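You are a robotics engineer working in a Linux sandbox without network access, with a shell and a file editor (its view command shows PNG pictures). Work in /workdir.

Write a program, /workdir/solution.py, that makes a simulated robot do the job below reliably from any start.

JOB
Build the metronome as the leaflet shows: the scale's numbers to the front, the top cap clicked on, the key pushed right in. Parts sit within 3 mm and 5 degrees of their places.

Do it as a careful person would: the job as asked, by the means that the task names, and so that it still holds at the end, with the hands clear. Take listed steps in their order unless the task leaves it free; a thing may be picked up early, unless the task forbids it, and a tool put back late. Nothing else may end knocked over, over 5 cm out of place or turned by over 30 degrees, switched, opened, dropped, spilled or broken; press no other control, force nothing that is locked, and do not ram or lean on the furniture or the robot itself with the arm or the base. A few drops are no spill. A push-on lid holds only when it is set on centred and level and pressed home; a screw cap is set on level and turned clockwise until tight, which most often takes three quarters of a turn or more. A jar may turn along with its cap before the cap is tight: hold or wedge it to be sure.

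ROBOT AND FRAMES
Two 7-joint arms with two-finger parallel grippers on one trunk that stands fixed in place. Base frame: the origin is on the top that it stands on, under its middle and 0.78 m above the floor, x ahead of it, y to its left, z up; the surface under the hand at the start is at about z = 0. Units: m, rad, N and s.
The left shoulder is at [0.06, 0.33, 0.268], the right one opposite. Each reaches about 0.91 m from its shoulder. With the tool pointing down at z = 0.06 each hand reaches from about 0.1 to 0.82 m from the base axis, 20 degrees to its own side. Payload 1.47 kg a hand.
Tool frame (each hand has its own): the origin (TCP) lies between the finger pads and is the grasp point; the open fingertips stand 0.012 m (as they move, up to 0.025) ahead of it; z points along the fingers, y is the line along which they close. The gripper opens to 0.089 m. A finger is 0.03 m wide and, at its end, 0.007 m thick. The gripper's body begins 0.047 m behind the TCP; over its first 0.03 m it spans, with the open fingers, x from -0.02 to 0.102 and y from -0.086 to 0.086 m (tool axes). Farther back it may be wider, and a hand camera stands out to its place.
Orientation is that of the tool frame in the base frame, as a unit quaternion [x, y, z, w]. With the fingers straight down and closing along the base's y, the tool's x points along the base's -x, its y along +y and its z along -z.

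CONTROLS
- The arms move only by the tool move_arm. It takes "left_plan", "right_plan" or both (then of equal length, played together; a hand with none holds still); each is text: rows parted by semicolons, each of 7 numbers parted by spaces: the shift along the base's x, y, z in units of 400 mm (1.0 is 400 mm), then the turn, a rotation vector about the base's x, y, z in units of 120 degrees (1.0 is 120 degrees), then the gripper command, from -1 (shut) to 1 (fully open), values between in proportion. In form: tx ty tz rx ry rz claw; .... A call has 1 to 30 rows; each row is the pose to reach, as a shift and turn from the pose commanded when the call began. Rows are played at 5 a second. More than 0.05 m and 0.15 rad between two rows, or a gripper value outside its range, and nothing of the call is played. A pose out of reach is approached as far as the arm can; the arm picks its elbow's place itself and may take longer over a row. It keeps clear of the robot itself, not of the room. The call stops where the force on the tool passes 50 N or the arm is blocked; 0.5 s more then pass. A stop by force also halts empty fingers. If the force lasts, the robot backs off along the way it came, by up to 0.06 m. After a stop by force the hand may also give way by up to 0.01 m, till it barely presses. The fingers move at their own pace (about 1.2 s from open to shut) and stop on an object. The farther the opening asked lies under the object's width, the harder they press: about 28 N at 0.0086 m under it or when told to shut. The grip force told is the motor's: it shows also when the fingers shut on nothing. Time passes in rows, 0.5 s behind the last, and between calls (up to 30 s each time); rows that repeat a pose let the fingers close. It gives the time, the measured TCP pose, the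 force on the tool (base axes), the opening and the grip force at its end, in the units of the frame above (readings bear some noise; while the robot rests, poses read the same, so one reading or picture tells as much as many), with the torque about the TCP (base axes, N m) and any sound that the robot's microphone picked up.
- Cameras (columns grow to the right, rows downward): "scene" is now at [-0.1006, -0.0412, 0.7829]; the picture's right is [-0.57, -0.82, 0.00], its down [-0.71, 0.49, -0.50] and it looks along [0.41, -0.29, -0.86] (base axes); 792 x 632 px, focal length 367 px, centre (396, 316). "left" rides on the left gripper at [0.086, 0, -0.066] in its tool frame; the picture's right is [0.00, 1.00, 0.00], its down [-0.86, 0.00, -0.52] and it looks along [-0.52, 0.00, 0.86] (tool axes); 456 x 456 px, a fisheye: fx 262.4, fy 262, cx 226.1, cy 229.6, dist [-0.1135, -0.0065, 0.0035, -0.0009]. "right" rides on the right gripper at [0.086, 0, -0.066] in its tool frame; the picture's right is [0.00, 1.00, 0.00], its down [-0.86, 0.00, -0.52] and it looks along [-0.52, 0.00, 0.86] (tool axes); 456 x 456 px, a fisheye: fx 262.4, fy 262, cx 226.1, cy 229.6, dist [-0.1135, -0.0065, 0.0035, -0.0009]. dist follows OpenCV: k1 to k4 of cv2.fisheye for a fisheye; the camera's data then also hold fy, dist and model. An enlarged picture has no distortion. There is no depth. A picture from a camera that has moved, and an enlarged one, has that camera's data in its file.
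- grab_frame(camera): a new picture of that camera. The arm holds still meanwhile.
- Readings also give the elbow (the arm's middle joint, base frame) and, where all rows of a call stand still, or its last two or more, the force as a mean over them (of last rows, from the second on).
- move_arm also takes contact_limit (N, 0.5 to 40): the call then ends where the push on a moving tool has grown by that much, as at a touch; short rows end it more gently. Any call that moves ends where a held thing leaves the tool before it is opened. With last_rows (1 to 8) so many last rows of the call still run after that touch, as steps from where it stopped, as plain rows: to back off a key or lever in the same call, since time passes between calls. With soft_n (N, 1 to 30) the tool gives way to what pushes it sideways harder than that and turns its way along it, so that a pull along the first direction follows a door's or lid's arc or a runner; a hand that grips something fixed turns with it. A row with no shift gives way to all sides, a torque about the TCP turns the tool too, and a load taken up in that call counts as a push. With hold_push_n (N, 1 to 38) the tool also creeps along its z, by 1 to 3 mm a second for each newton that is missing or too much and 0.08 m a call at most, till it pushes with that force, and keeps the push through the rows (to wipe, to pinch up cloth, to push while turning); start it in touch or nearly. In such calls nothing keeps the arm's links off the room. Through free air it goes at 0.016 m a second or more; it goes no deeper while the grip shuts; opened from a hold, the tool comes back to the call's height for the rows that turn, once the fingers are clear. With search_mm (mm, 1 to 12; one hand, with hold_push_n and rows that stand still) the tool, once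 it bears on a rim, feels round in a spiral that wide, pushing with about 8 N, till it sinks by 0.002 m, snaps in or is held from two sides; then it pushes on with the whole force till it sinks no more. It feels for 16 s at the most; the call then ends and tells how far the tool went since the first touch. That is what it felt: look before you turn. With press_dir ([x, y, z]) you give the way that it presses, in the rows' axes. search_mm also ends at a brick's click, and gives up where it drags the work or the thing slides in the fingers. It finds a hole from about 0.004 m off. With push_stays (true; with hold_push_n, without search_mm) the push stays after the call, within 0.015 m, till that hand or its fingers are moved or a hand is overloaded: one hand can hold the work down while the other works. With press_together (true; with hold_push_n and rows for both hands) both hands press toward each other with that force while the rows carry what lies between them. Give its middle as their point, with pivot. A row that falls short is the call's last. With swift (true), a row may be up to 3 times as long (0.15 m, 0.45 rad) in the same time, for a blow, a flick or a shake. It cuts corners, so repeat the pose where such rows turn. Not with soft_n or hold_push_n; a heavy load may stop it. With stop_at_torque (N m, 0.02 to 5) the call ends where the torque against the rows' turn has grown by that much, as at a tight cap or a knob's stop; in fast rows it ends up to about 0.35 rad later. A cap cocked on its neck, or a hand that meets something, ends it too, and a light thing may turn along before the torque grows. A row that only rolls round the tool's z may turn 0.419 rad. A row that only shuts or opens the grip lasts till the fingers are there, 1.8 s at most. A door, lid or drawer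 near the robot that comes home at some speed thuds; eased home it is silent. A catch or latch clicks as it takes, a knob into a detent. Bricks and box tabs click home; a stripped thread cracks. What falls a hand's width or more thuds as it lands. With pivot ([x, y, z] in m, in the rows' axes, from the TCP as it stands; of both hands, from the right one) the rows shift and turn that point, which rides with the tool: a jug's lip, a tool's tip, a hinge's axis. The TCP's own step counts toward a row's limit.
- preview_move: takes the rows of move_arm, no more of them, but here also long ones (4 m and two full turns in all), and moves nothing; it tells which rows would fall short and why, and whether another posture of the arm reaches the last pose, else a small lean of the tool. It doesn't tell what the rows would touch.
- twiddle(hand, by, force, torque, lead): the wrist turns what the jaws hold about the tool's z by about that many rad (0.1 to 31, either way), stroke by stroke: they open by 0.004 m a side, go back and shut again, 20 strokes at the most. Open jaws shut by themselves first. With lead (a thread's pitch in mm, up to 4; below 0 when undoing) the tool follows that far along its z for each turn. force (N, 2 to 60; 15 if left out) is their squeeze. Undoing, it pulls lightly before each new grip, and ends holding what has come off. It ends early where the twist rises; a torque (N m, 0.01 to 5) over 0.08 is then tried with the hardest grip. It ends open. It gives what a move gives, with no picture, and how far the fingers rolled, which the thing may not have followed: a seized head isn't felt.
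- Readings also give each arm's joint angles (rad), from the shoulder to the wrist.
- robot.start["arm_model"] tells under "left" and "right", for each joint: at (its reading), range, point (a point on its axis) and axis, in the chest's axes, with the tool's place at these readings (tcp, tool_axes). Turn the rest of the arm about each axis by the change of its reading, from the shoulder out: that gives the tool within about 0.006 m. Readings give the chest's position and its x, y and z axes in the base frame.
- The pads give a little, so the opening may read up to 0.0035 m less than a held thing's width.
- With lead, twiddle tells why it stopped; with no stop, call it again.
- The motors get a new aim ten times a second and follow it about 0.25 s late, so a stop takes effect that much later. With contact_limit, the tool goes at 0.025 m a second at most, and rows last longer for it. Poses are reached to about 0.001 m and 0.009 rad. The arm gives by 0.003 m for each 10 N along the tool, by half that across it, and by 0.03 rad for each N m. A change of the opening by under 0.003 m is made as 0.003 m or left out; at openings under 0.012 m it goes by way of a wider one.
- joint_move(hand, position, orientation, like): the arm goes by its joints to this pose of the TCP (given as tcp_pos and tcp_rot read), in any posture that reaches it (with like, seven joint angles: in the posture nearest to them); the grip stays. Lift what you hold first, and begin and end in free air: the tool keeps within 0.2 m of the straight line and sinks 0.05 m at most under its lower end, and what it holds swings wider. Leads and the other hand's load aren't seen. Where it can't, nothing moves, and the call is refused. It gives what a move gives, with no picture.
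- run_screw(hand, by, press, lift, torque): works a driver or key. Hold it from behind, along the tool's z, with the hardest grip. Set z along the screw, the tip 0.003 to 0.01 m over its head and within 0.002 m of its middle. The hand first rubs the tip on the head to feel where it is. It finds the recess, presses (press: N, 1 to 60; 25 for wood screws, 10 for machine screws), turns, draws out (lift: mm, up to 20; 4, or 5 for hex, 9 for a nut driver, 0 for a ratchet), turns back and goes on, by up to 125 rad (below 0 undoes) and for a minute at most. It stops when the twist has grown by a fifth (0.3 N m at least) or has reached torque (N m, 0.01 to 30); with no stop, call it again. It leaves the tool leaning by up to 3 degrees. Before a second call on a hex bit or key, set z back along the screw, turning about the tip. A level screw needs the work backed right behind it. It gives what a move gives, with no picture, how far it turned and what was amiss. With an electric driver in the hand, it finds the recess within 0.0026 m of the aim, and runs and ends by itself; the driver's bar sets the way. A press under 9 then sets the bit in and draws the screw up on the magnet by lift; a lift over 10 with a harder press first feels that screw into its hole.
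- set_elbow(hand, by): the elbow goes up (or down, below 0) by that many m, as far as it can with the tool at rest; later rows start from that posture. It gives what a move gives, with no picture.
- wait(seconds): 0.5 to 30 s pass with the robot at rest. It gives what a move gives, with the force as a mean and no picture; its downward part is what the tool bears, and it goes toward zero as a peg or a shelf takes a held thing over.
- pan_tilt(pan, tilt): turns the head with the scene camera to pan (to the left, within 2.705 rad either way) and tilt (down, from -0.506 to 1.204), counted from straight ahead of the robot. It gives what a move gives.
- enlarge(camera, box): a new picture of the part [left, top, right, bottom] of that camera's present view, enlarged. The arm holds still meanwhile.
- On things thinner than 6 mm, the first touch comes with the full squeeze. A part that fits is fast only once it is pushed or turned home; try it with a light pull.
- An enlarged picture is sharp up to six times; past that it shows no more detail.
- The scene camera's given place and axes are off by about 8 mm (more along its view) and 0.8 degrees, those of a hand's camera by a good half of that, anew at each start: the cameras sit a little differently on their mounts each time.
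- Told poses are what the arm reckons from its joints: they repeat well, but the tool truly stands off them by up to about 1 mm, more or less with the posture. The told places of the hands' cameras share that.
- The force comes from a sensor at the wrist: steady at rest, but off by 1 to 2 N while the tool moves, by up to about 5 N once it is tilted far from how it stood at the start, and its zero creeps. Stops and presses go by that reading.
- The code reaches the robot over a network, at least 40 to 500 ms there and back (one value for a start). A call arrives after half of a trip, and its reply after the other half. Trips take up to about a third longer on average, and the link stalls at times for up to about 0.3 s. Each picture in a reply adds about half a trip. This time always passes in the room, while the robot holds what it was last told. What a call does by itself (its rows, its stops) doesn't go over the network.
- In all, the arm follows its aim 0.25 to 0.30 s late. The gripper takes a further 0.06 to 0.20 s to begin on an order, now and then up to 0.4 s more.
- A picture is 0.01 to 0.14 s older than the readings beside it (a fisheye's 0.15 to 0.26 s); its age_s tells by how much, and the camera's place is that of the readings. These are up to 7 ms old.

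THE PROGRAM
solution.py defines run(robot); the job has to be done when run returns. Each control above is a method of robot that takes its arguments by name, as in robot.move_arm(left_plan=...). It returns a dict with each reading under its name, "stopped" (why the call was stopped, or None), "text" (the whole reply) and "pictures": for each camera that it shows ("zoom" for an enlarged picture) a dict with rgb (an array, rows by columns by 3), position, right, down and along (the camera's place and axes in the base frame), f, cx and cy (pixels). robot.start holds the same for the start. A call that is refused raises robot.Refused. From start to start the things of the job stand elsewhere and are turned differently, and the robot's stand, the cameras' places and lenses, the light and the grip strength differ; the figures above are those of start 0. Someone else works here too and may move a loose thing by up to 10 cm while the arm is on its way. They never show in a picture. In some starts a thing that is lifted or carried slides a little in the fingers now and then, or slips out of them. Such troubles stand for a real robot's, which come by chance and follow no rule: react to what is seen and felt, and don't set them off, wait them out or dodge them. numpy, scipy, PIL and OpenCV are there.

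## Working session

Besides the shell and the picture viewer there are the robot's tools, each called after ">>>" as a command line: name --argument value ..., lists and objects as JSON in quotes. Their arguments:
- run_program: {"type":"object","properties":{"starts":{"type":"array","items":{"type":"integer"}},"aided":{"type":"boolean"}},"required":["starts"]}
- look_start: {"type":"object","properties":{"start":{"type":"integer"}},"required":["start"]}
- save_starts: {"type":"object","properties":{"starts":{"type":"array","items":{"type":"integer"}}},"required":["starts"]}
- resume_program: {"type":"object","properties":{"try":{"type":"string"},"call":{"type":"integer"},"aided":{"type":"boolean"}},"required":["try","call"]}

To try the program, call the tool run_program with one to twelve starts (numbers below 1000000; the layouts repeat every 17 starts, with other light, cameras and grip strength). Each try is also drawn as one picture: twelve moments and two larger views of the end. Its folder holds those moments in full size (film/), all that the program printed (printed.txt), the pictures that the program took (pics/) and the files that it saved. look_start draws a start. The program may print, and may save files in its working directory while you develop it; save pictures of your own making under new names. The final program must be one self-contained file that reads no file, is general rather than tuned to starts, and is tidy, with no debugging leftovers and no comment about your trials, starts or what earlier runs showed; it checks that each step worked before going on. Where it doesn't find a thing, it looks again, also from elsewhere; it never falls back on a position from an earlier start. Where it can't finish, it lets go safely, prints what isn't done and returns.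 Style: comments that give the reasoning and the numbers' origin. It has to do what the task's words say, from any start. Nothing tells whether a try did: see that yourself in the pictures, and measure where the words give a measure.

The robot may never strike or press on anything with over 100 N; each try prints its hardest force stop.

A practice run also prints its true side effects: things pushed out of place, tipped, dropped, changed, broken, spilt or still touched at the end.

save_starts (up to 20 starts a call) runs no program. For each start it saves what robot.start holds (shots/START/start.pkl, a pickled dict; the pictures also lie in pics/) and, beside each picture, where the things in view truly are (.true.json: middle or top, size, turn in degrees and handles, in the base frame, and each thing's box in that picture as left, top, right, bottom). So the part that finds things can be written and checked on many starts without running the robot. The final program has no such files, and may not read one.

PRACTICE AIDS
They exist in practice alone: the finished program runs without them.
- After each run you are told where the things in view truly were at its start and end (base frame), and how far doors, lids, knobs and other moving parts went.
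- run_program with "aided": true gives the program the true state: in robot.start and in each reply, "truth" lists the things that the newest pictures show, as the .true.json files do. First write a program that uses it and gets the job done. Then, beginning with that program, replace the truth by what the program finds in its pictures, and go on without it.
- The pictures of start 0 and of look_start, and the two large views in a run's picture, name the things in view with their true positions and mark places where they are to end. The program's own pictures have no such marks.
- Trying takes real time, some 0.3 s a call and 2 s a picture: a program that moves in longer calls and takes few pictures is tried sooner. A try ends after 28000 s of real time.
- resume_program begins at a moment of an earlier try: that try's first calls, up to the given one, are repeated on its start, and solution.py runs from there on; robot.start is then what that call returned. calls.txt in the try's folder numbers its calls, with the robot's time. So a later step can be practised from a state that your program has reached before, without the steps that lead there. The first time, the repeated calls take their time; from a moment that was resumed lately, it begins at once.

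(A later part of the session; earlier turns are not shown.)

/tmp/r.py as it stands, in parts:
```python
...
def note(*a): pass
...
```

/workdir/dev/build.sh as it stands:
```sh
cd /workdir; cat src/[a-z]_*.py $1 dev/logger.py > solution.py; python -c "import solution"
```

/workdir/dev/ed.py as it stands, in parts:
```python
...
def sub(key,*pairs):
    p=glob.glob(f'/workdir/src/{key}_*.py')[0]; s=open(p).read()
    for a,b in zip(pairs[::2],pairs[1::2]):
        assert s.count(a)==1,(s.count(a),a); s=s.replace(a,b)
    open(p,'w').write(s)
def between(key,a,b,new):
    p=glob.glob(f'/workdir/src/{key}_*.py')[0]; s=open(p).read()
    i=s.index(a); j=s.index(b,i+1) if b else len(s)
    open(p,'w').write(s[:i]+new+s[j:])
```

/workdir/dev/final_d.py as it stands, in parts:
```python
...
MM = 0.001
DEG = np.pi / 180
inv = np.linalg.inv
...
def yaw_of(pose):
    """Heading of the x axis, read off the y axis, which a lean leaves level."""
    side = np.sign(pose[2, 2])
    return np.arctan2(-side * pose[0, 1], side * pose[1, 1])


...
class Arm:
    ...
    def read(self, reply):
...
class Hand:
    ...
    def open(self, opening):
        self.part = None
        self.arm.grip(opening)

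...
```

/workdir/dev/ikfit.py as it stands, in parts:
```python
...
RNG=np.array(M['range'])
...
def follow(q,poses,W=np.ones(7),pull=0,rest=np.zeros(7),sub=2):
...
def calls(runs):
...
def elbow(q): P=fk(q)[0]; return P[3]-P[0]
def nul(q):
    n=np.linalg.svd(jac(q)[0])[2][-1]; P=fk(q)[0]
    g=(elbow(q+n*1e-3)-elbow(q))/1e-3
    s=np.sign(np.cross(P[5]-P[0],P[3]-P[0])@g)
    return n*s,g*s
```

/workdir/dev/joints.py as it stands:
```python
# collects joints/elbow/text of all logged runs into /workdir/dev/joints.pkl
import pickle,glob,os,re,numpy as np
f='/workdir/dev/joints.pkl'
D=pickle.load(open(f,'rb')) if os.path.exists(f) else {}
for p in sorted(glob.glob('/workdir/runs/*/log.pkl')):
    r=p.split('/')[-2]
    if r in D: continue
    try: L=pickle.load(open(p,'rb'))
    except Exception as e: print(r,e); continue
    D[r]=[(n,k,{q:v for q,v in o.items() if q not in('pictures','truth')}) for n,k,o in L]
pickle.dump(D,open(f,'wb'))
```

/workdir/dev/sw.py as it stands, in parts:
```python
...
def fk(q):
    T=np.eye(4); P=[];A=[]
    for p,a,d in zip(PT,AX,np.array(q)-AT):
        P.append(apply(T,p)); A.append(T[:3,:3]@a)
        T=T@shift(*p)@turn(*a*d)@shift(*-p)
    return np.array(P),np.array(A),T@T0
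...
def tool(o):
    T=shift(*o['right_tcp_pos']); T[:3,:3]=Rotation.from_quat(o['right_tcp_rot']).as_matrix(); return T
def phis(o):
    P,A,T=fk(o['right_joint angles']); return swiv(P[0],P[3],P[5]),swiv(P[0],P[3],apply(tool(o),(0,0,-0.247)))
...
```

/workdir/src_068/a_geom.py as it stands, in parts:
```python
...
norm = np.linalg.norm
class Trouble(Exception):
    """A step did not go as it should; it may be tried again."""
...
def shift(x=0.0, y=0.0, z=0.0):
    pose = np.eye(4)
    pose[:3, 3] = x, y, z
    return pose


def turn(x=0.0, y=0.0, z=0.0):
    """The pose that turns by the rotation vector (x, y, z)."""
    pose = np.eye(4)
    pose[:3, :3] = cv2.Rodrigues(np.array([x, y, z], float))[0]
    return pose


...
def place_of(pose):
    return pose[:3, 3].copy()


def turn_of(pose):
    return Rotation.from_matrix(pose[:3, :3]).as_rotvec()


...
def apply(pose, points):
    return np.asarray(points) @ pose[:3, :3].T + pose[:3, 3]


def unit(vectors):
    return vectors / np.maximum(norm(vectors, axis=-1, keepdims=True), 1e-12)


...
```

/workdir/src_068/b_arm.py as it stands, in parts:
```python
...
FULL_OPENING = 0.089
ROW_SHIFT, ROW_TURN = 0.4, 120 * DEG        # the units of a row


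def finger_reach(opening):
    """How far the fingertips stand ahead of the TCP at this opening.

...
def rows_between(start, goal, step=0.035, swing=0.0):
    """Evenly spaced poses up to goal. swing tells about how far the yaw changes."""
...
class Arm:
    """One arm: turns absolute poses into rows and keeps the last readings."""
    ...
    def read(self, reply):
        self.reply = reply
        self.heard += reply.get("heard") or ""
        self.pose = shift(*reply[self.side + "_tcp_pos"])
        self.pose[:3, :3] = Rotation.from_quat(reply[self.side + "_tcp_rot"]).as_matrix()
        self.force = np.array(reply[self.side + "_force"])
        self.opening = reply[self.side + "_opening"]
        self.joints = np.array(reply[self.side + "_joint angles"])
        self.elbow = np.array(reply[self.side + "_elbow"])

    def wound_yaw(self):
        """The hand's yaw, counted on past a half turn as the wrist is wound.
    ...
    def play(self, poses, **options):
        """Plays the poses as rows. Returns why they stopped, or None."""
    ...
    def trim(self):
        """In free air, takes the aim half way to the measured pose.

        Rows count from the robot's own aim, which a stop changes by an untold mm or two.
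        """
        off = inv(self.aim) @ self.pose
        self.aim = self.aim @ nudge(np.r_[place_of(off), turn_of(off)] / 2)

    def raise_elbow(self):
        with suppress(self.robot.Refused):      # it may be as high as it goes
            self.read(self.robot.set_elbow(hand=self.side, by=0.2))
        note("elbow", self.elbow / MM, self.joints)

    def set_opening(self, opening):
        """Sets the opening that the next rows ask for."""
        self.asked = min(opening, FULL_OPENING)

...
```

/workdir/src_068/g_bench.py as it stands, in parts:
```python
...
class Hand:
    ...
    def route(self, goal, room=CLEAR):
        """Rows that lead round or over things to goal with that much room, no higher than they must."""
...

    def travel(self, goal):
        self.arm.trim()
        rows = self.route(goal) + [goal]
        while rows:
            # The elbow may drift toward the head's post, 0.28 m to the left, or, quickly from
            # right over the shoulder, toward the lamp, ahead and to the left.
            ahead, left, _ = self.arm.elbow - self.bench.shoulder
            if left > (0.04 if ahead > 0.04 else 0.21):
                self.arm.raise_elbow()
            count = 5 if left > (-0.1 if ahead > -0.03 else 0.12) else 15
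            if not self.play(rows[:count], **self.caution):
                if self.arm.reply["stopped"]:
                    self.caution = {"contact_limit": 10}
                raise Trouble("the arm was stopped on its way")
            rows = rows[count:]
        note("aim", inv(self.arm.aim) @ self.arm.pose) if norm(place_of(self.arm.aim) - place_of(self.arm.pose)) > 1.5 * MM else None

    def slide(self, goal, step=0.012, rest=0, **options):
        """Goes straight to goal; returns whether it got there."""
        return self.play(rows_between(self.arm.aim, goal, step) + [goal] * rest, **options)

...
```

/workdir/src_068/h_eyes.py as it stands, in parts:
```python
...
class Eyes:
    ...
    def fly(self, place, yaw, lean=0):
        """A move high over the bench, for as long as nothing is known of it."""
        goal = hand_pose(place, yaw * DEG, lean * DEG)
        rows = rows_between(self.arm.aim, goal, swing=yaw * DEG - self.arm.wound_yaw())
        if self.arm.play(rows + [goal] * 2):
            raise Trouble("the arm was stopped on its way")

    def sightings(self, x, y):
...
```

```bash
cd /workdir && cp dev/final_d.py solution.py; cat runs/072*/printed.txt; python dev/joints.py; python - <<'E'
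exec(open('/workdir/dev/ikfit.py').read())
import re
L=D['072_start3016']
for i in range(1,len(L)):
    n,k,o=L[i]
    if 'refused' in o: continue
    b=[x[2] for x in L[:i] if 'refused' not in x[2]][-1]
    q=np.array(b['right_joint angles'])
    print(i,n[:3],k.get('by',''),'dz %.0f'%(1e3*(o['right_elbow'][2]-b['right_elbow'][2])),'g %.0f'%(nul(q)[1][2]/MM),'phi %.0f->%.0f'%(phis(b)[0],phis(o)[0]),np.array(o['right_joint angles']),six(inv(tool(b))@tool(o)).round(1) if n[0]=='s' else round(yaw_of(tool(o))/DEG),[x[-50:] for x in re.findall('.*(?:leant|reach).*',o['text'])])
E
```

```text
1 set 0.005 dz -0 g -103 phi -94->-94 [ 1.4  -1.44 -0.53  2.52 -0.55  1.99  1.04] [-0.1 -0.   0.2  0.  -0.1 -0.1] []
2 set 0.01 dz 9 g -103 phi -94->-90 [ 1.34 -1.41 -0.53  2.53 -0.53  1.96  1.  ] [ 0.   0.   0.1 -0.1 -0.   0. ] []
3 set 0.02 dz 18 g -101 phi -90->-81 [ 1.22 -1.35 -0.51  2.54 -0.49  1.9   0.9 ] [-0.2 -0.4 -0.1  0.   0.  -0. ] []
4 set 0.02 dz 16 g -96 phi -81->-74 [ 1.11 -1.29 -0.48  2.55 -0.45  1.85  0.81] [ 0.3 -0.2 -0.   0.1  0.  -0. ] []
5 set 0.04 dz 41 g -89 phi -74->-48 [ 0.75 -1.15 -0.35  2.58 -0.3   1.71  0.52] [ 0.1  0.  -0.  -0.   0.   0. ] []
6 set 0.01 dz 9 g -58 phi -48->-39 [ 0.62 -1.11 -0.29  2.58 -0.24  1.68  0.43] [ 0.2  0.  -0.  -0.   0.   0. ] []
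7 set 0.01 dz 7 g -46 phi -39->-30 [ 0.5  -1.08 -0.23  2.59 -0.19  1.66  0.34] [ 0.1  0.   0.1 -0.   0.   0. ] []
8 set -0.01 dz -6 g -36 phi -30->-38 [ 0.61 -1.11 -0.28  2.58 -0.24  1.68  0.42] [-0.3 -0.  -0.2 -0.   0.   0. ] []
9 set -0.02 dz -22 g -46 phi -38->-57 [ 0.86 -1.19 -0.4   2.57 -0.35  1.75  0.61] [ 0.   0.   0.2 -0.   0.1 -0. ] []
10 set -0.03 dz -27 g -68 phi -57->-73 [ 1.1  -1.29 -0.48  2.55 -0.45  1.84  0.8 ] [-0.1 -0.1 -0.2 -0.  -0.  -0. ] []
11 set 0.2 dz 65 g -87 phi -73->-7 [ 0.18 -1.04 -0.05  2.59 -0.04  1.63  0.11] [ 0.1 -0.1  0.4  0.  -0.1 -0. ] [' of reach, approached as far as the arm can: row 1']
12 set -0.02 dz -17 g -8 phi -7->-39 [ 0.62 -1.11 -0.29  2.58 -0.24  1.68  0.43] [-0.   0.2 -0.4 -0.   0.1 -0. ] []
13 mov  dz 3 g -46 phi -39->15 [-0.13 -1.11  0.1   2.62  0.12  1.62  1.97] -118 []
14 set -0.01 dz -6 g 15 phi 15->28 [-0.3  -1.13  0.19  2.62  0.2   1.64  1.84] [-0.3  0.1 -0.3 -0.  -0.  -0.2] []
15 set -0.02 dz -20 g 30 phi 28->51 [-0.61 -1.2   0.33  2.6   0.34  1.72  1.61] [ 0.1 -0.   0.1  0.1  0.1 -0. ] []
16 set -0.02 dz -17 g 57 phi 51->64 [-0.79 -1.26  0.4   2.59  0.42  1.78  1.47] [-0.  -0.1 -0.1 -0.1 -0.1  0. ] []
17 set 0.02 dz 17 g 72 phi 64->52 [-0.62 -1.2   0.34  2.6   0.35  1.72  1.6 ] [ 0.  -0.   0.2 -0.   0.  -0. ] []
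18 set 0.02 dz 16 g 58 phi 52->34 [-0.38 -1.14  0.23  2.61  0.24  1.66  1.78] [-0.1  0.  -0.1 -0.   0.  -0. ] []
19 set 0.02 dz 6 g 37 phi 34->24 [-0.26 -1.12  0.16  2.62  0.18  1.63  1.88] [ 0.   0.1  0.1 -0.   0.  -0. ] []
20 set -0.02 dz -16 g 26 phi 24->46 [-0.54 -1.18  0.3   2.6   0.31  1.7   1.66] [ 0.1 -0.  -0.1  0.1  0.1 -0. ] []
21 set 0.2 dz 16 g 51 phi 46->23 [-0.25 -1.12  0.16  2.62  0.17  1.63  1.88] [-0.1  0.   0.1 -0.1 -0.1  0. ] [' of reach, approached as far as the arm can: row 1']
22 mov  dz 8 g 25 phi 23->-29 [ 0.49 -1.08 -0.22  2.59 -0.18  1.66  0.34] 2 []
23 set 0.2 dz 6 g -34 phi -29->-21 [ 0.37 -1.06 -0.16  2.59 -0.13  1.64  0.25] [-0.1 -0.   0.4 -0.1 -0.   0.2] [' of reach, approached as far as the arm can: row 1']
24 mov  dz -107 g -24 phi -21->-93 [ 1.34 -1.45 -0.48  2.56 -0.56  1.95 -1.81] 164 []
25 mov  dz -15 g -93 phi -93->-99 [ 1.43 -1.5  -0.49  2.56 -0.58  2.   -2.01] 179 []
26 set 0.2 dz 105 g -95 phi -99->-21 [ 0.35 -1.14 -0.13  2.63 -0.13  1.61 -2.85] [-0.1 -0.   0.3  0.1  0.1  0.2] [' of reach, approached as far as the arm can: row 1']
27 mov  dz -19 g -22 phi -21->-48 [ 0.67 -1.2  -0.3   2.62 -0.28  1.67 -2.96] -161 []
28 set 0.2 dz 9 g -52 phi -48->-39 [ 0.55 -1.17 -0.25  2.62 -0.23  1.64 -3.05] [0.1 0.1 0.2 0.2 0.  0.2] [' of reach, approached as far as the arm can: row 1']
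29 mov  dz -8 g -41 phi -39->-47 [ 0.66 -1.2  -0.3   2.62 -0.27  1.67 -3.06] -156 []
30 mov  dz 32 g -51 phi -47->4 [ 0.09 -1.08  0.03  2.61 -0.01  1.61 -1.46] 90 []
31 mov  dz 17 g 5 phi 4->-7 [ 0.09 -1.   -0.04  2.46 -0.04  1.68 -1.51] 90 []
32 mov  dz 42 g -6 phi -7->-42 [ 0.06 -0.74 -0.69  2.17 -0.44  1.58 -2.06] 90 []
33 mov  dz -31 g -65 phi -42->-39 [ 0.96 -0.7  -1.92  1.76 -0.15  1.77 -2.38] 90 []
34 mov  dz -33 g -87 phi -39->-41 [ 1.03 -0.83 -2.05  1.85 -0.27  1.57 -2.4 ] 90 []
35 set 0.05 dz 46 g -95 phi -41->-18 [ 1.4  -0.56 -2.53  1.86  0.03  1.53 -2.67] [ 0.3  0.1 -0.4 -0.1 -0.1 -0. ] []
36 set 0.05 dz 7 g -29 phi -18->-11 [ 1.57 -0.5  -2.74  1.86  0.11  1.54 -2.75] [ 0.1  0.3 -0.1  0.   0.   0. ] [' of reach, approached as far as the arm can: row 1']
37 set 0.1 dz 0 g -16 phi -11->-11 [ 1.57 -0.51 -2.73  1.86  0.11  1.54 -2.75] [-0.2 -0.1  0.2  0.   0.   0. ] [' of reach, approached as far as the arm can: row 1']
38 set 0.03 dz 0 g -16 phi -11->-11 [ 1.57 -0.51 -2.73  1.86  0.11  1.54 -2.75] [ 0.1  0.  -0.1  0.   0.   0. ] [' of reach, approached as far as the arm can: row 1']
39 set -0.03 dz -29 g -16 phi -11->-31 [ 1.15 -0.7  -2.22  1.86 -0.15  1.54 -2.51] [-0.1 -0.4 -0.2  0.1  0.   0.1] []
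40 set -0.05 dz -51 g -66 phi -31->-50 [ 0.96 -0.96 -1.93  1.84 -0.38  1.61 -2.29] [-0.1 -0.3  0.  -0.1 -0.  -0.1] []
41 set 0.2 dz 84 g -119 phi -50->-4 [ 1.79 -0.48 -2.98  1.85  0.2   1.55 -2.84] [ 0.5  1.  -0.2  0.  -0.  -0.1] [' of reach, approached as far as the arm can: row 1']
42 set 0.2 dz -1 g -5 phi -4->-4 [ 1.79 -0.48 -2.98  1.85  0.2   1.55 -2.83] [-0.4 -0.4  0.4 -0.   0.   0.1] [' of reach, approached as far as the arm can: row 1']
43 set -0.03 dz -28 g -5 phi -4->-29 [ 1.18 -0.68 -2.26  1.86 -0.12  1.54 -2.54] [-0.1 -0.4 -0.3  0.   0.   0. ] []
44 set -0.03 dz -26 g -60 phi -29->-40 [ 1.04 -0.82 -2.06  1.85 -0.26  1.57 -2.4 ] [0.2 0.3 0.1 0.  0.  0. ] []
45 set -0.05 dz -53 g -93 phi -40->-58 [ 0.92 -1.07 -1.84  1.83 -0.47  1.66 -2.21] [-0.2 -0.2 -0.1  0.1 -0.1  0. ] []
46 set 0.4 dz 105 g -134 phi -58->-10 [ 1.61 -0.5  -2.77  1.86  0.13  1.54 -2.77] [ 0.1  0.8 -0.4 -0.   0.  -0.1] [' of reach, approached as far as the arm can: row 1']
```

```bash
cd /workdir && cat > dev/guardsim3.py <<'E'
exec(open('/workdir/dev/ikfit.py').read())
from multiprocessing import Pool
J7=float(sys.argv[1]); TH=float(sys.argv[2]); LOW=float(sys.argv[3]); R=np.array([0,-1.05,0,2.6,0,1.55,J7])
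def lift(q):
    n=nul(q)[0]; s=n@(R-q); Z=np.array([elbow(q+t*n)[2] for t in np.linspace(0,s,6)])
    return max(Z.max() if Z[1]>Z[0] else Z[-1],LOW)-Z[0]
def hazard(q,by):
    a,l,z=elbow(q)
    return [0.12-np.hypot(a+0.06,l-0.33),min(0.19-np.hypot(a-0.33,l-(by+0.65)),0.3-z),min(a,0.12-z)]
def up(q,by):
    G=fk(q)[2]; z0=elbow(q)[2]
    for _ in range(60):
        n,g=nul(q)
        if by>0 and abs(g[2])<0.02 or abs(elbow(q)[2]-z0)>abs(by)-0.004: break
        q2=follow(q+n*0.08*np.sign(g[2]*by),[G],sub=1)[0]
        if ((q2<RNG[:,0])&(q2<q)).any() or ((q2>RNG[:,1])&(q2>q)).any(): break
        q=q2
    return q
def step(q,G):
    q=follow(q,[G],sub=1)[0]
    over=q-np.clip(q,*RNG.T); j=np.abs(over).argmax()
    if over[j] and j!=3:
        n=nul(q)[0]; q=follow(q-n*np.clip(over[j]/n[j],-.3,.3),[G],sub=1)[0]
    return q
def one(r):
    q=None; ups=[]; new=[]; old=[]; lim={}; j1=[0,0]; was=False; I=[]
    by={11:-.26,2:-.36,16:-.36,3:-.41,5:-.41}.get(int(r.split('start')[1])%17,-.31)
    for _,i,q0,poses,q1,dt in calls([r]):
        old.append(hazard(q1,by))
        if q is None: q=q0
        q=follow(q,rows_between(fk(q)[2],fk(q0)[2],0.01),sub=1)[-1]
        T=fk(q0)[2]; trav=max(norm(place_of(p-T)[:2])+0.1*norm(turn_of(inv(T)@p)) for p in poses)>0.03
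        if trav and abs(lift(q))>TH: ups.append(round(lift(q)/MM)); q=up(q,lift(q))
        for G in poses:
            q=step(q,G); new.append(hazard(q,by)); I.append(i)
            for j in np.flatnonzero((q<RNG[:,0]-.03)|(q>RNG[:,1]+.03)): lim[int(j)+1]=max(lim.get(int(j)+1,(0,)),(round(float(abs(q[j])),1),i))
            j1=[min(j1[0],q[0]),max(j1[1],q[0])]
    return r,np.max(old,0),len(ups),np.max(new,0),np.array(I)[np.argmax(new,0)],'j1 %.1f'%j1[1],lim or ''
if __name__=='__main__':
  with Pool(2) as p:
    X=p.map(one,[r for r in D if (r>='046' or r[:3]=='031') and len(D[r])>150])
  for x in X:
    if x[3].max()>0 or x[6]: print(*x)
  print(sys.argv[1:],'ups',np.mean([x[2] for x in X]),'old',np.sum([x[1]>0 for x in X],0),'new',np.sum([x[3]>0 for x in X],0),np.median([x[3] for x in X],0))
E
time python dev/guardsim3.py 0.85 0.02 0; python dev/guardsim3.py 1.2 0.02 0
```

```text
031_start4 [-0.05 -0.25 -0.12] 12 [-0.02 -0.24  0.03] [ 4  4 32] j1 2.5 
031_start6 [-0.05 -0.24 -0.  ] 8 [-0.02 -0.24  0.1 ] [ 4  4 35] j1 2.0 
031_start7 [-0.05 -0.25 -0.06] 8 [-0.02 -0.24  0.08] [ 4  4 32] j1 1.8 
046_start261 [-0.05 -0.25  0.06] 10 [-0.03 -0.24  0.05] [  7 125  31] j1 1.9 
048_start1004 [-0.05 -0.22  0.03] 14 [-0.03 -0.22 -0.04] [  6  54 304] j1 1.5 {7: (3.2, 42)}
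048_start1013 [-0.05 -0.25  0.01] 8 [-0.03 -0.24  0.03] [ 7  7 31] j1 1.8 
049_start1010 [ 0.06 -0.13  0.07] 31 [-0.02 -0.23  0.05] [  6   6 122] j1 1.8 
050_start1001 [-0.04 -0.24  0.19] 22 [-0.03 -0.24  0.02] [  6   6 200] j1 1.6 
050_start1004 [ 0.01 -0.14  0.04] 19 [-0.03 -0.22 -0.03] [  6  62 359] j1 1.6 {7: (3.2, 42)}
050_start1010 [ 0.05 -0.12 -0.04] 38 [-0.02 -0.23  0.03] [ 6  6 30] j1 1.8 
068_start1023 [-0.07 -0.16 -0.  ] 126 [0.08 0.06 0.15] [458 353 370] j1 3.5 {1: (3.5, 557), 7: (3.4, 557), 3: (3.4, 557)}
068_start1031 [ 0.01 -0.27 -0.05] 32 [ 0.08 -0.07  0.07] [358 358 360] j1 3.1 
068_start3002 [-0.04 -0.25 -0.  ] 30 [-0.02 -0.23  0.03] [ 6  6 36] j1 1.8 
['0.85', '0.02', '0'] ups 19.571428571428573 old [ 8  1 17] new [ 2  1 11] [-0.03 -0.24 -0.03]
031_start2 [-0.04 -0.22  0.01] 16 [-0.02 -0.21  0.  ] [ 4 43 38] j1 2.3 
031_start4 [-0.05 -0.25 -0.12] 15 [-0.02 -0.24  0.02] [ 4  4 32] j1 2.5 
031_start6 [-0.05 -0.24 -0.  ] 17 [-0.02 -0.24  0.09] [  4 102  35] j1 2.1 
031_start7 [-0.05 -0.25 -0.06] 13 [-0.02 -0.24  0.06] [ 4  4 32] j1 1.8 
046_start232 [-0.03 -0.28 -0.06] 5 [-0.03 -0.27  0.  ] [  6   6 393] j1 1.5 
046_start261 [-0.05 -0.25  0.06] 13 [-0.03 -0.24  0.09] [  7 125  34] j1 2.3 
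046_start266 [-0.12 -0.29 -0.06] 5 [-0.1  -0.29  0.  ] [  6 137 347] j1 1.5 
046_start37 [-0.04 -0.2   0.07] 26 [-0.02 -0.19  0.  ] [  8   7 382] j1 1.5 
046_start419 [-0.01 -0.28 -0.06] 11 [-0.02 -0.26  0.  ] [  6   6 334] j1 1.6 
048_start1001 [-0.05 -0.24  0.08] 10 [-0.03 -0.24  0.08] [  6  46 198] j1 1.8 
048_start1004 [-0.05 -0.22  0.03] 14 [-0.03 -0.22  0.  ] [  6  54 304] j1 1.6 {7: (3.2, 42)}
048_start1012 [-0.05 -0.24 -0.01] 8 [-0.03 -0.24  0.  ] [  6   6 306] j1 1.6 
048_start1013 [-0.05 -0.25  0.01] 8 [-0.03 -0.24  0.06] [ 7  7 31] j1 1.8 
048_start1015 [-0.04 -0.25 -0.04] 11 [-0.02 -0.23  0.01] [  7   7 265] j1 1.7 
048_start1016 [-0.04 -0.25 -0.01] 9 [-0.02 -0.23  0.01] [  6   6 318] j1 2.3 
049_start1001 [-0.05 -0.24  0.15] 14 [-0.03 -0.24  0.08] [  6   6 243] j1 1.8 
049_start1010 [ 0.06 -0.13  0.07] 35 [-0.02 -0.23  0.1 ] [  6   6 127] j1 1.8 
049_start1023 [-0.02  0.04 -0.01] 125 [0.08 0.07 0.13] [439 328 542] j1 3.0 {3: (3.4, 525), 7: (3.3, 522)}
049_start1031 [ 0.06 -0.22 -0.06] 49 [ 0.   -0.26 -0.04] [319   6 576] j1 1.5 
049_start1048 [ 0.06 -0.04  0.09] 43 [-0.03 -0.27 -0.05] [ 6  6 30] j1 1.5 {2: (2.1, 477)}
050_start1001 [-0.04 -0.24  0.19] 24 [-0.03 -0.24  0.07] [  6   6 200] j1 1.8 
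050_start1004 [ 0.01 -0.14  0.04] 23 [-0.03 -0.22  0.02] [  6  62 359] j1 1.6 {7: (3.2, 42)}
050_start1010 [ 0.05 -0.12 -0.04] 41 [-0.02 -0.23  0.06] [ 6  6 30] j1 1.8 
050_start1023 [-0.07 -0.21  0.06] 31 [-0.05 -0.21  0.  ] [  6   5 405] j1 1.5 
052_start2010 [-0.11 -0.23  0.09] 11 [-0.08 -0.23  0.  ] [  6  35 336] j1 2.5 
052_start2013 [-0.05 -0.25  0.04] 17 [-0.02 -0.24  0.07] [  6   6 144] j1 1.8 
068_start1001 [-0.05 -0.24  0.15] 14 [-0.03 -0.24  0.08] [  6   6 213] j1 1.8 
068_start1023 [-0.07 -0.16 -0.  ] 47 [-0.03 -0.1   0.02] [661 665 677] j1 1.6 
068_start3002 [-0.04 -0.25 -0.  ] 36 [-0.02 -0.23  0.06] [ 6  6 36] j1 1.8 
068_start3007 [-0.05 -0.24  0.14] 32 [-0.03 -0.24  0.08] [  6 155 487] j1 1.8 
['1.2', '0.02', '0'] ups 20.857142857142858 old [ 8  1 17] new [ 2  1 28] [-0.03 -0.24  0.  ]
real	1m39.746s
user	2m45.147s
sys	0m0.912s
```

```bash
cd /workdir && python - <<'E'
s=open('dev/guardsim3.py').read()
a=s.index('J7='); b=s.index('def hazard')
s=s[:a]+'''H=np.array(eval(sys.argv[1])); TH=float(sys.argv[2]); SH=float(sys.argv[3])
def lift(q):
    n,g=nul(q); off=unit(g)@(H-elbow(q))
    if abs(off)<TH: return 0
    return lift2(q)
def lift2(q):
    P=fk(q)[0]; e=P[3]-P[0]; a=unit(P[5]-P[0]); u,v=np.cross(a,e),np.cross(a,H); off=np.arctan2(np.cross(u,v)@a,u@v)
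    Z=np.array([apply(turn(*a*s),e)[2] for s in np.linspace(0,off*SH,12)])
    return (Z.max() if Z[1]>Z[0] else Z[-1])-Z[0]
def nogo(q):
    P=fk(q)[0]; e=P[3]-P[0]; a=unit(P[5]-P[0]); u,v=np.cross(a,e),np.cross(a,H); off=np.arctan2(np.cross(u,v)@a,u@v)
    return abs(off)>TH*DEG
'''+s[b:]
s=s.replace('''        if trav and abs(lift(q))>TH: ups.append(round(lift(q)/MM)); q=up(q,lift(q))
        for G in poses:
''','''        wait=0
        for G in poses:
            wait-=1
            if trav and wait<0 and nogo(step(q,G)): ups.append(i); q=up(q,lift2(q)); wait=3
''')
open('dev/guardsim4.py','w').write(s)
E
for a in "(-1,0,0.8) 45 0.7" "(-1,-0.25,0.7) 40 0.7" "(-1,-0.25,0.6) 50 0.7"; do python dev/guardsim4.py $a; done
```

```text
046_start37 [-0.04 -0.2   0.07] 12 [-0.04 -0.22 -0.06] [ 89 374 328] j1 1.2 {7: (3.1, 43)}
048_start1004 [-0.05 -0.22  0.03] 38 [-0.05 -0.23 -0.1 ] [202  54  57] j1 2.5 {7: (3.2, 42)}
049_start1023 [-0.02  0.04 -0.01] 30 [-0.01  0.06  0.01] [638 713 713] j1 1.4 {7: (3.1, 642)}
049_start1048 [ 0.06 -0.04  0.09] 113 [ 0.08 -0.02  0.16] [577 450 468] j1 3.1 {7: (3.6, 484), 3: (3.7, 482)}
050_start1004 [ 0.01 -0.14  0.04] 47 [-0.03 -0.23 -0.1 ] [353  62  67] j1 2.2 {7: (3.3, 42)}
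050_start1023 [-0.07 -0.21  0.06] 42 [ 0.   -0.05 -0.08] [354 399 302] j1 2.2 {7: (3.6, 355), 3: (3.5, 355)}
['(-1,0,0.8)', '45', '0.7'] ups 24.071428571428573 old [ 8  1 17] new [2 1 2] [-0.03 -0.24 -0.1 ]
048_start1004 [-0.05 -0.22  0.03] 46 [-0.11 -0.23 -0.06] [ 38  54 242] j1 2.5 {7: (3.1, 42)}
049_start1023 [-0.02  0.04 -0.01] 69 [-0.03  0.06  0.02] [ 83 713 713] j1 1.4 
049_start1031 [ 0.06 -0.22 -0.06] 86 [-0.01 -0.18 -0.03] [  6   5 253] j1 1.5 {7: (3.1, 532)}
050_start1004 [ 0.01 -0.14  0.04] 55 [-0.08 -0.23 -0.06] [290  62 253] j1 2.2 {7: (3.2, 42)}
052_start2010 [-0.11 -0.23  0.09] 29 [-0.11 -0.24 -0.05] [225  35 267] j1 2.1 {7: (3.1, 32)}
068_start1001 [-0.05 -0.24  0.15] 29 [ 0.   -0.24 -0.06] [287  42 274] j1 1.3 
068_start3002 [-0.04 -0.25 -0.  ] 89 [-0.04 -0.14 -0.03] [370 373 276] j1 1.5 {2: (2.3, 446), 1: (3.2, 447)}
068_start3007 [-0.05 -0.24  0.14] 99 [ 0.01 -0.11 -0.06] [645  94 550] j1 1.3 {7: (3.1, 95)}
['(-1,-0.25,0.7)', '40', '0.7'] ups 41.57142857142857 old [ 8  1 17] new [2 1 1] [-0.06 -0.24 -0.06]
048_start1004 [-0.05 -0.22  0.03] 10 [-0.09 -0.22 -0.05] [202  54 242] j1 1.5 {7: (3.2, 42)}
049_start1031 [ 0.06 -0.22 -0.06] 41 [-0.01 -0.17 -0.06] [  6 528 492] j1 1.1 {7: (3.1, 532)}
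050_start1004 [ 0.01 -0.14  0.04] 18 [-0.07 -0.22 -0.05] [290  62 253] j1 1.6 {7: (3.2, 42)}
068_start3002 [-0.04 -0.25 -0.  ] 70 [-0.03 -0.14 -0.07] [348 373 276] j1 1.3 {2: (2.3, 446), 1: (3.2, 447)}
['(-1,-0.25,0.6)', '50', '0.7'] ups 17.547619047619047 old [ 8  1 17] new [0 0 0] [-0.06 -0.24 -0.06]
```

```bash
cd /workdir && python - <<'E'
s=open('dev/guardsim4.py').read()
s=s.replace("return abs(off)>TH*DEG","return abs(off)>(TH if np.cross(a,e)[2]*off>0 else float(sys.argv[4]))*DEG")
s=s.replace("(r>='046' or r[:3]=='031') and len(D[r])>150","r>='029' and len(D[r])>150")
s=s.replace("if x[3].max()>0 or x[6]: print(*x)","if x[3].max()>0 or float(x[5][3:])>2 or set(x[6])-{7}: print(*x)")
open('dev/guardsim4.py','w').write(s)
E
for a in "(-1,-0.25,0.6) 50 0.7 50" "(-1,-0.25,0.6) 52 0.8 35" "(-1,-0.2,0.6) 55 1 40"  "(-1,-0.2,0.5) 55 0.8 45"; do python dev/guardsim4.py $a; done
```

```text
033_start2 [ 0.04 -0.07  0.04] 24 [ 0.   -0.09 -0.08] [420 420 420] j1 1.3 
037_start8 [-0.02 -0.2   0.14] 33 [-0.01 -0.13 -0.07] [  4   3 189] j1 2.5 {7: (3.3, 223)}
038_start38 [-0.04 -0.24  0.07] 10 [-0.1  -0.24 -0.06] [ 36  47 238] j1 2.2 {7: (3.2, 44)}
038_start44 [-0.05 -0.24  0.04] 9 [-0.07 -0.22 -0.08] [155 123 127] j1 2.6 
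052_start2010 [-0.11 -0.23  0.09] 29 [-0.05 -0.15 -0.04] [233 227 267] j1 2.1 
068_start3002 [-0.04 -0.25 -0.  ] 70 [-0.03 -0.14 -0.07] [348 373 276] j1 1.3 {2: (2.3, 446), 1: (3.2, 447)}
['(-1,-0.25,0.6)', '50', '0.7', '50'] ups 15.47887323943662 old [14  1 27] new [1 0 0] [-0.07 -0.24 -0.06]
029_start29 [-0.05 -0.25 -0.04] 20 [-0.06 -0.24 -0.05] [287 227 324] j1 2.2 
030_start26 [ 0.   -0.25 -0.07] 17 [-0.04 -0.22 -0.05] [ 78 154 254] j1 2.6 
037_start8 [-0.02 -0.2   0.14] 39 [-0.01 -0.13 -0.09] [4 3 4] j1 3.0 {7: (3.3, 223)}
038_start35 [-0.04 -0.22 -0.01] 21 [-0.07 -0.23 -0.05] [251  33 289] j1 2.3 {7: (3.2, 63)}
038_start38 [-0.04 -0.24  0.07] 16 [-0.07 -0.24 -0.06] [167  47 238] j1 2.2 {7: (3.3, 44)}
048_start1004 [-0.05 -0.22  0.03] 23 [-0.06 -0.23 -0.05] [202  54 242] j1 2.3 {7: (3.3, 42)}
048_start1014 [-0.04 -0.28 -0.07] 15 [-0.01 -0.18 -0.04] [  6   5 246] j1 2.4 
049_start1048 [ 0.06 -0.04  0.09] 52 [-0.02 -0.14  0.01] [380 376 577] j1 1.4 {1: (3.3, 483), 2: (2.3, 479), 3: (3.1, 575)}
050_start1004 [ 0.01 -0.14  0.04] 28 [-0.06 -0.23 -0.05] [213  62 253] j1 2.3 {7: (3.3, 42)}
050_start1010 [ 0.05 -0.12 -0.04] 115 [ 0.01 -0.09 -0.06] [355 369 308] j1 1.4 
052_start2010 [-0.11 -0.23  0.09] 32 [-0.05 -0.12 -0.05] [234 227 267] j1 2.1 
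['(-1,-0.25,0.6)', '52', '0.8', '35'] ups 21.802816901408452 old [14  1 27] new [1 0 1] [-0.06 -0.26 -0.05]
029_start29 [-0.05 -0.25 -0.04] 17 [-0.03 -0.24 -0.06] [ 15 227 324] j1 2.4 
033_start2 [ 0.04 -0.07  0.04] 36 [ 0.02 -0.07 -0.05] [317 313  30] j1 1.3 
035_start12 [ 0.04 -0.17 -0.03] 7 [ 0.   -0.24 -0.08] [100 102 102] j1 1.8 
037_start8 [-0.02 -0.2   0.14] 33 [-0.   -0.13 -0.05] [307   3 265] j1 3.0 {7: (3.3, 223)}
038_start35 [-0.04 -0.22 -0.01] 25 [-0.03 -0.11 -0.05] [ 15 259 289] j1 2.4 {7: (3.2, 63)}
038_start38 [-0.04 -0.24  0.07] 21 [-0.04 -0.13 -0.05] [233 207 238] j1 2.2 {7: (3.2, 44)}
038_start43 [-0.05 -0.24  0.03] 18 [-0.03 -0.1  -0.06] [258 250  28] j1 2.6 
048_start1004 [-0.05 -0.22  0.03] 19 [-0.03 -0.23 -0.05] [202  54 242] j1 2.4 {7: (3.2, 42)}
048_start1014 [-0.04 -0.28 -0.07] 15 [-0.01 -0.18 -0.06] [  6   5 246] j1 2.5 
049_start1010 [ 0.06 -0.13  0.07] 55 [ 0.01 -0.06 -0.06] [446 439 322] j1 1.4 
052_start2010 [-0.11 -0.23  0.09] 18 [-0.02 -0.16 -0.09] [217 213 138] j1 2.1 
068_start1048 [ 0.01 -0.27 -0.11] 23 [ 0.03 -0.15 -0.02] [327 327 327] j1 1.4 
068_start3002 [-0.04 -0.25 -0.  ] 46 [-0.04 -0.07 -0.04] [ 57 321 276] j1 1.5 {2: (2.3, 446), 1: (3.2, 447)}
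068_start3007 [-0.05 -0.24  0.14] 47 [ 0.   -0.1  -0.03] [ 60  81 361] j1 1.1 
['(-1,-0.2,0.6)', '55', '1', '40'] ups 18.366197183098592 old [14  1 27] new [5 0 0] [-0.03 -0.24 -0.05]
Still running in the background as job /tmp/bash_jobs.1000/427b5fc7de1c (pid 8827).
```

```bash
cd /workdir && kill -- -$(cat /tmp/bash_jobs.1000/427b5fc7de1c/pid) 2>/dev/null; cat dev/ed.py; cat dev/final.py; cat dev/mock.py | head -60; python - <<'E'
import pickle
D=pickle.load(open('/workdir/dev/joints.pkl','rb')); print(D['068_start1001'][0][2].keys())
E
```

```text
import glob
def sub(key,*pairs):
    p=glob.glob(f'/workdir/src/{key}_*.py')[0]; s=open(p).read()
    for a,b in zip(pairs[::2],pairs[1::2]):
        assert s.count(a)==1,(s.count(a),a); s=s.replace(a,b)
    open(p,'w').write(s)
def between(key,a,b,new):
    p=glob.glob(f'/workdir/src/{key}_*.py')[0]; s=open(p).read()
    i=s.index(a); j=s.index(b,i+1) if b else len(s)
    open(p,'w').write(s[:i]+new+s[j:])
"""Strips the development notes from src/ and writes the final solution.py."""
import glob, re, ast, builtins
text = "".join(open(p).read() for p in sorted(glob.glob('/workdir/src/[a-z]_*.py')))
lines = [l for l in text.split("\n") if not re.match(r"\s*(note\(|profile\b)", l)]
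text = "\n".join(lines)
assert "note(" not in text and "profile" not in text
open('/workdir/solution.py', 'w').write(text)
tree = ast.parse(text)
# unused module names, functions, attributes and locals
names = [n.id for n in ast.walk(tree) if isinstance(n, ast.Name) and isinstance(n.ctx, ast.Load)]
attrs = [n.attr for n in ast.walk(tree) if isinstance(n, ast.Attribute) and isinstance(n.ctx, ast.Load)]
for n in ast.walk(tree):
    if isinstance(n, (ast.FunctionDef, ast.ClassDef)) and n.name not in names + attrs and not n.name.startswith('__') and n.name != 'run':
        print('unused def', n.name)
    if isinstance(n, ast.Attribute) and isinstance(n.ctx, ast.Store) and n.attr not in attrs:
        print('unused attr', n.attr, n.lineno)
    if isinstance(n, (ast.Import, ast.ImportFrom)):
        for a in n.names:
            if (a.asname or a.name) not in names: print('unused import', a.name)
    if isinstance(n, ast.FunctionDef):
        loads = {m.id for m in ast.walk(n) if isinstance(m, ast.Name) and isinstance(m.ctx, ast.Load)}
        for m in ast.walk(n):
            if isinstance(m, ast.Name) and isinstance(m.ctx, ast.Store) and m.id not in loads and m.id != '_':
                print('unused local', n.name, m.id, m.lineno)
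        for a in n.args.args:
            if a.arg not in loads and a.arg != 'self': print('unused arg', n.name, a.arg)
for n in tree.body:
    if isinstance(n, ast.Assign):
        for m in ast.walk(n):
            if isinstance(m, ast.Name) and isinstance(m.ctx, ast.Store) and m.id not in names: print('unused global', m.id)
print(len(lines), 'lines; longest', max(map(len, lines)), '; over 120:', sum(len(l) > 120 for l in lines))
exec(open('/workdir/dev/lab.py').read())
import json,time
NAMES={'movement':'clockwork movement','weight':'sliding weight','case':'pyramid case','cap':'top cap','scale':'tempo scale','rod':'pendulum rod','key':'winding key'}
class Fake:
    def __init__(s,start=0):
        s.start=pickle.load(open(f'/workdir/shots/{start}/start.pkl','rb'))
    def preview_move(s,**k): return {'text':''}
def mkjob(start):
    j=Job(Fake(start)); T={}
    for f in glob.glob(f'/workdir/shots/{start}/pics/*.true.json'):
        for t in json.load(open(f))['things']: T[t['name']]=t
    B=shift(0.259,round(T['winding key']['centre'][1]+0.291,2),0.008)
    j.bench.board=j.bench["plinth"].pose=B
    for p in j.bench.kit[1:]:
        t=T[NAMES[p.name]]
        p.pose=B@p.holder if p.holder is not None else shift(*t['centre'][:2],0.008)@turn(z=(t['yaw']+90)*DEG)
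    a=j.arm; a.wy=-np.pi/2; a.pose=a.aim=hand_pose(apply(B,(0,0,0.3)),a.wy)
    a.wound_yaw=lambda:a.wy
    def play(poses,**o):
        for p in poses: a.wy=wrap(yaw_of(p),middle=a.wy); a.pose=a.aim=p
        a.opening=a.asked or a.opening; a.last=poses
    a.play=play; a.unfold=lambda:0
    return j
dict_keys(['stopped', 'text', 't', 'left_tcp_pos', 'left_tcp_rot', 'left_force', 'left_wrist_torque', 'left_opening', 'left_grip_force', 'left_joint angles', 'left_elbow', 'right_tcp_pos', 'right_tcp_rot', 'right_force', 'right_wrist_torque', 'right_opening', 'right_grip_force', 'right_joint angles', 'right_elbow', 'chest position', 'chest axes', 'head pan, tilt', 'arm_model'])
```

```bash
cd /workdir && python - <<'E'
exec(open('dev/ed.py').read())
sub('b','''ROW_SHIFT, ROW_TURN = 0.4, 120 * DEG        # the units of a row
''','''ROW_SHIFT, ROW_TURN = 0.4, 120 * DEG        # the units of a row
# Behind the shoulder and over it, the elbow is clear of the work, the lamp and the head's post,
# and it stays so while it swings by up to that much round the line from shoulder to wrist.
ELBOW_HOME, MOST_SWING = (-1, -0.25, 0.6), 50 * DEG
''',
'''        self.elbow = np.array(reply[self.side + "_elbow"])
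''','''        if any("leant on" in line and self.side in line for line in reply["text"].splitlines()):
            print("The %s arm has leant on something." % self.side)
''')
between('b','    def raise_elbow(self):','    def set_opening','''    def chain(self, joints):
        """The joints' points and axes at these angles, and the last link's move since the start."""
        link, points, axes = np.eye(4), [], []
        for point, axis, by in zip(np.add(self.model["point"], self.robot.start["chest position"]),
                                   np.array(self.model["axis"]), joints - self.model["at"]):
            points.append(apply(link, point))
            axes.append(link[:3, :3] @ axis)
            link = link @ shift(*point) @ turn(*axis * by) @ shift(*-point)
        return np.array(points), np.array(axes), link

    def elbow_swing(self, joints):
        """How far the elbow is from its home at these angles, and the rise that takes it most of the way back."""
        points = self.chain(joints)[0]
        elbow, line = points[3] - points[0], unit(points[5] - points[0])
        now, home = np.cross(line, (elbow, ELBOW_HOME))
        swing = np.arctan2(np.cross(now, home) @ line, now @ home)
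        rises = [(apply(turn(*line * by), elbow) - elbow)[2] for by in np.linspace(0, 0.7 * swing, 12)]
        # It can be raised or lowered, but not led on over its highest place.
        return abs(swing), float(max(rises) if rises[1] > 0 else rises[-1])

    def safe_rows(self, poses):
        """How many of the poses can be played before the elbow swings out too far.

        The arm follows rows with the least motion of its joints, and so lets
        the elbow creep further with each round that the hand makes.
        """
        joints = self.joints
        tool = inv(self.chain(joints)[2]) @ self.aim
        for count, pose in enumerate(poses):
            points, axes, link = self.chain(joints)
            now = link @ tool
            rates = np.c_[np.cross(axes, place_of(now) - points), axes].T
            joints = joints + np.linalg.pinv(rates) @ np.r_[place_of(pose - now), turn_of(pose @ inv(now))]
            if self.elbow_swing(joints)[0] > MOST_SWING:
                return count
        return len(poses)

    def tuck_elbow(self):
        note("elbow", np.array(self.elbow_swing(self.joints)) / (DEG, MM))
        with suppress(self.robot.Refused):      # it may be as near its home as it gets
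            self.read(self.robot.set_elbow(hand=self.side, by=self.elbow_swing(self.joints)[1]))
        note("tucked", np.array(self.elbow_swing(self.joints)) / (DEG, MM), self.joints)

''')
between('g','    def travel(self, goal):','    def slide(self','''    def follow(self, rows):
        """Plays rows through free air, with a halt wherever the elbow has to be tucked back."""
        least = 0
        while rows:
            if least:
                self.arm.tuck_elbow()
            count = max(self.arm.safe_rows(rows), least)
            if not self.play(rows[:count], **self.caution):
                if self.arm.reply["stopped"]:
                    self.caution = {"contact_limit": 10}
                raise Trouble("the arm was stopped on its way")
            rows, least = rows[count:], 4

    def travel(self, goal):
        self.arm.trim()
        self.follow(self.route(goal) + [goal])
        note("aim", inv(self.arm.aim) @ self.arm.pose) if norm(place_of(self.arm.aim) - place_of(self.arm.pose)) > 1.5 * MM else None

''')
sub('h','''        rows = rows_between(self.arm.aim, goal, swing=yaw * DEG - self.arm.wound_yaw())
        if self.arm.play(rows + [goal] * 2):
            raise Trouble("the arm was stopped on its way")
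''','''        self.hand.follow(rows_between(self.arm.aim, goal, swing=yaw * DEG - self.arm.wound_yaw()) + [goal] * 2)
''')
E
grep -n "\.elbow\b\|raise_elbow" src/*; sh dev/build.sh && python - <<'E'
exec(open('/workdir/dev/ikfit.py').read())
L=D['068_start1001']; a=Arm(NS(start=L[0][2]),'right')
import time
for r,i,q0,poses,q1,dt in calls(['068_start1001']):
    if i in(63,97,156,194,208,274):
        a.read([x[2] for x in L[:i] if 'right_elbow' in x[2]][-1]); a.aim=a.pose; t=time.time()
        print(i,np.array(a.elbow_swing(q0))/(DEG,MM),np.array(a.elbow_swing(q1))/(DEG,MM),a.safe_rows(poses),len(poses),time.time()-t)
E
```

```text
63 [3.33 1.61] [35.07 51.03] 15 15 0.02329230308532715
97 [5.73 2.38] [42.81 50.65] 15 15 0.022014856338500977
156 [17.01 11.2 ] [59.3  80.46] 12 15 0.019429445266723633
194 [30.16 28.86] [ 74.33 115.55] 7 15 0.012749910354614258
208 [45.19 60.31] [ 93.05 121.76] 1 15 0.004456281661987305
274 [75.17 24.86] [ 64.12 187.17] 0 15 0.0033082962036132812
```

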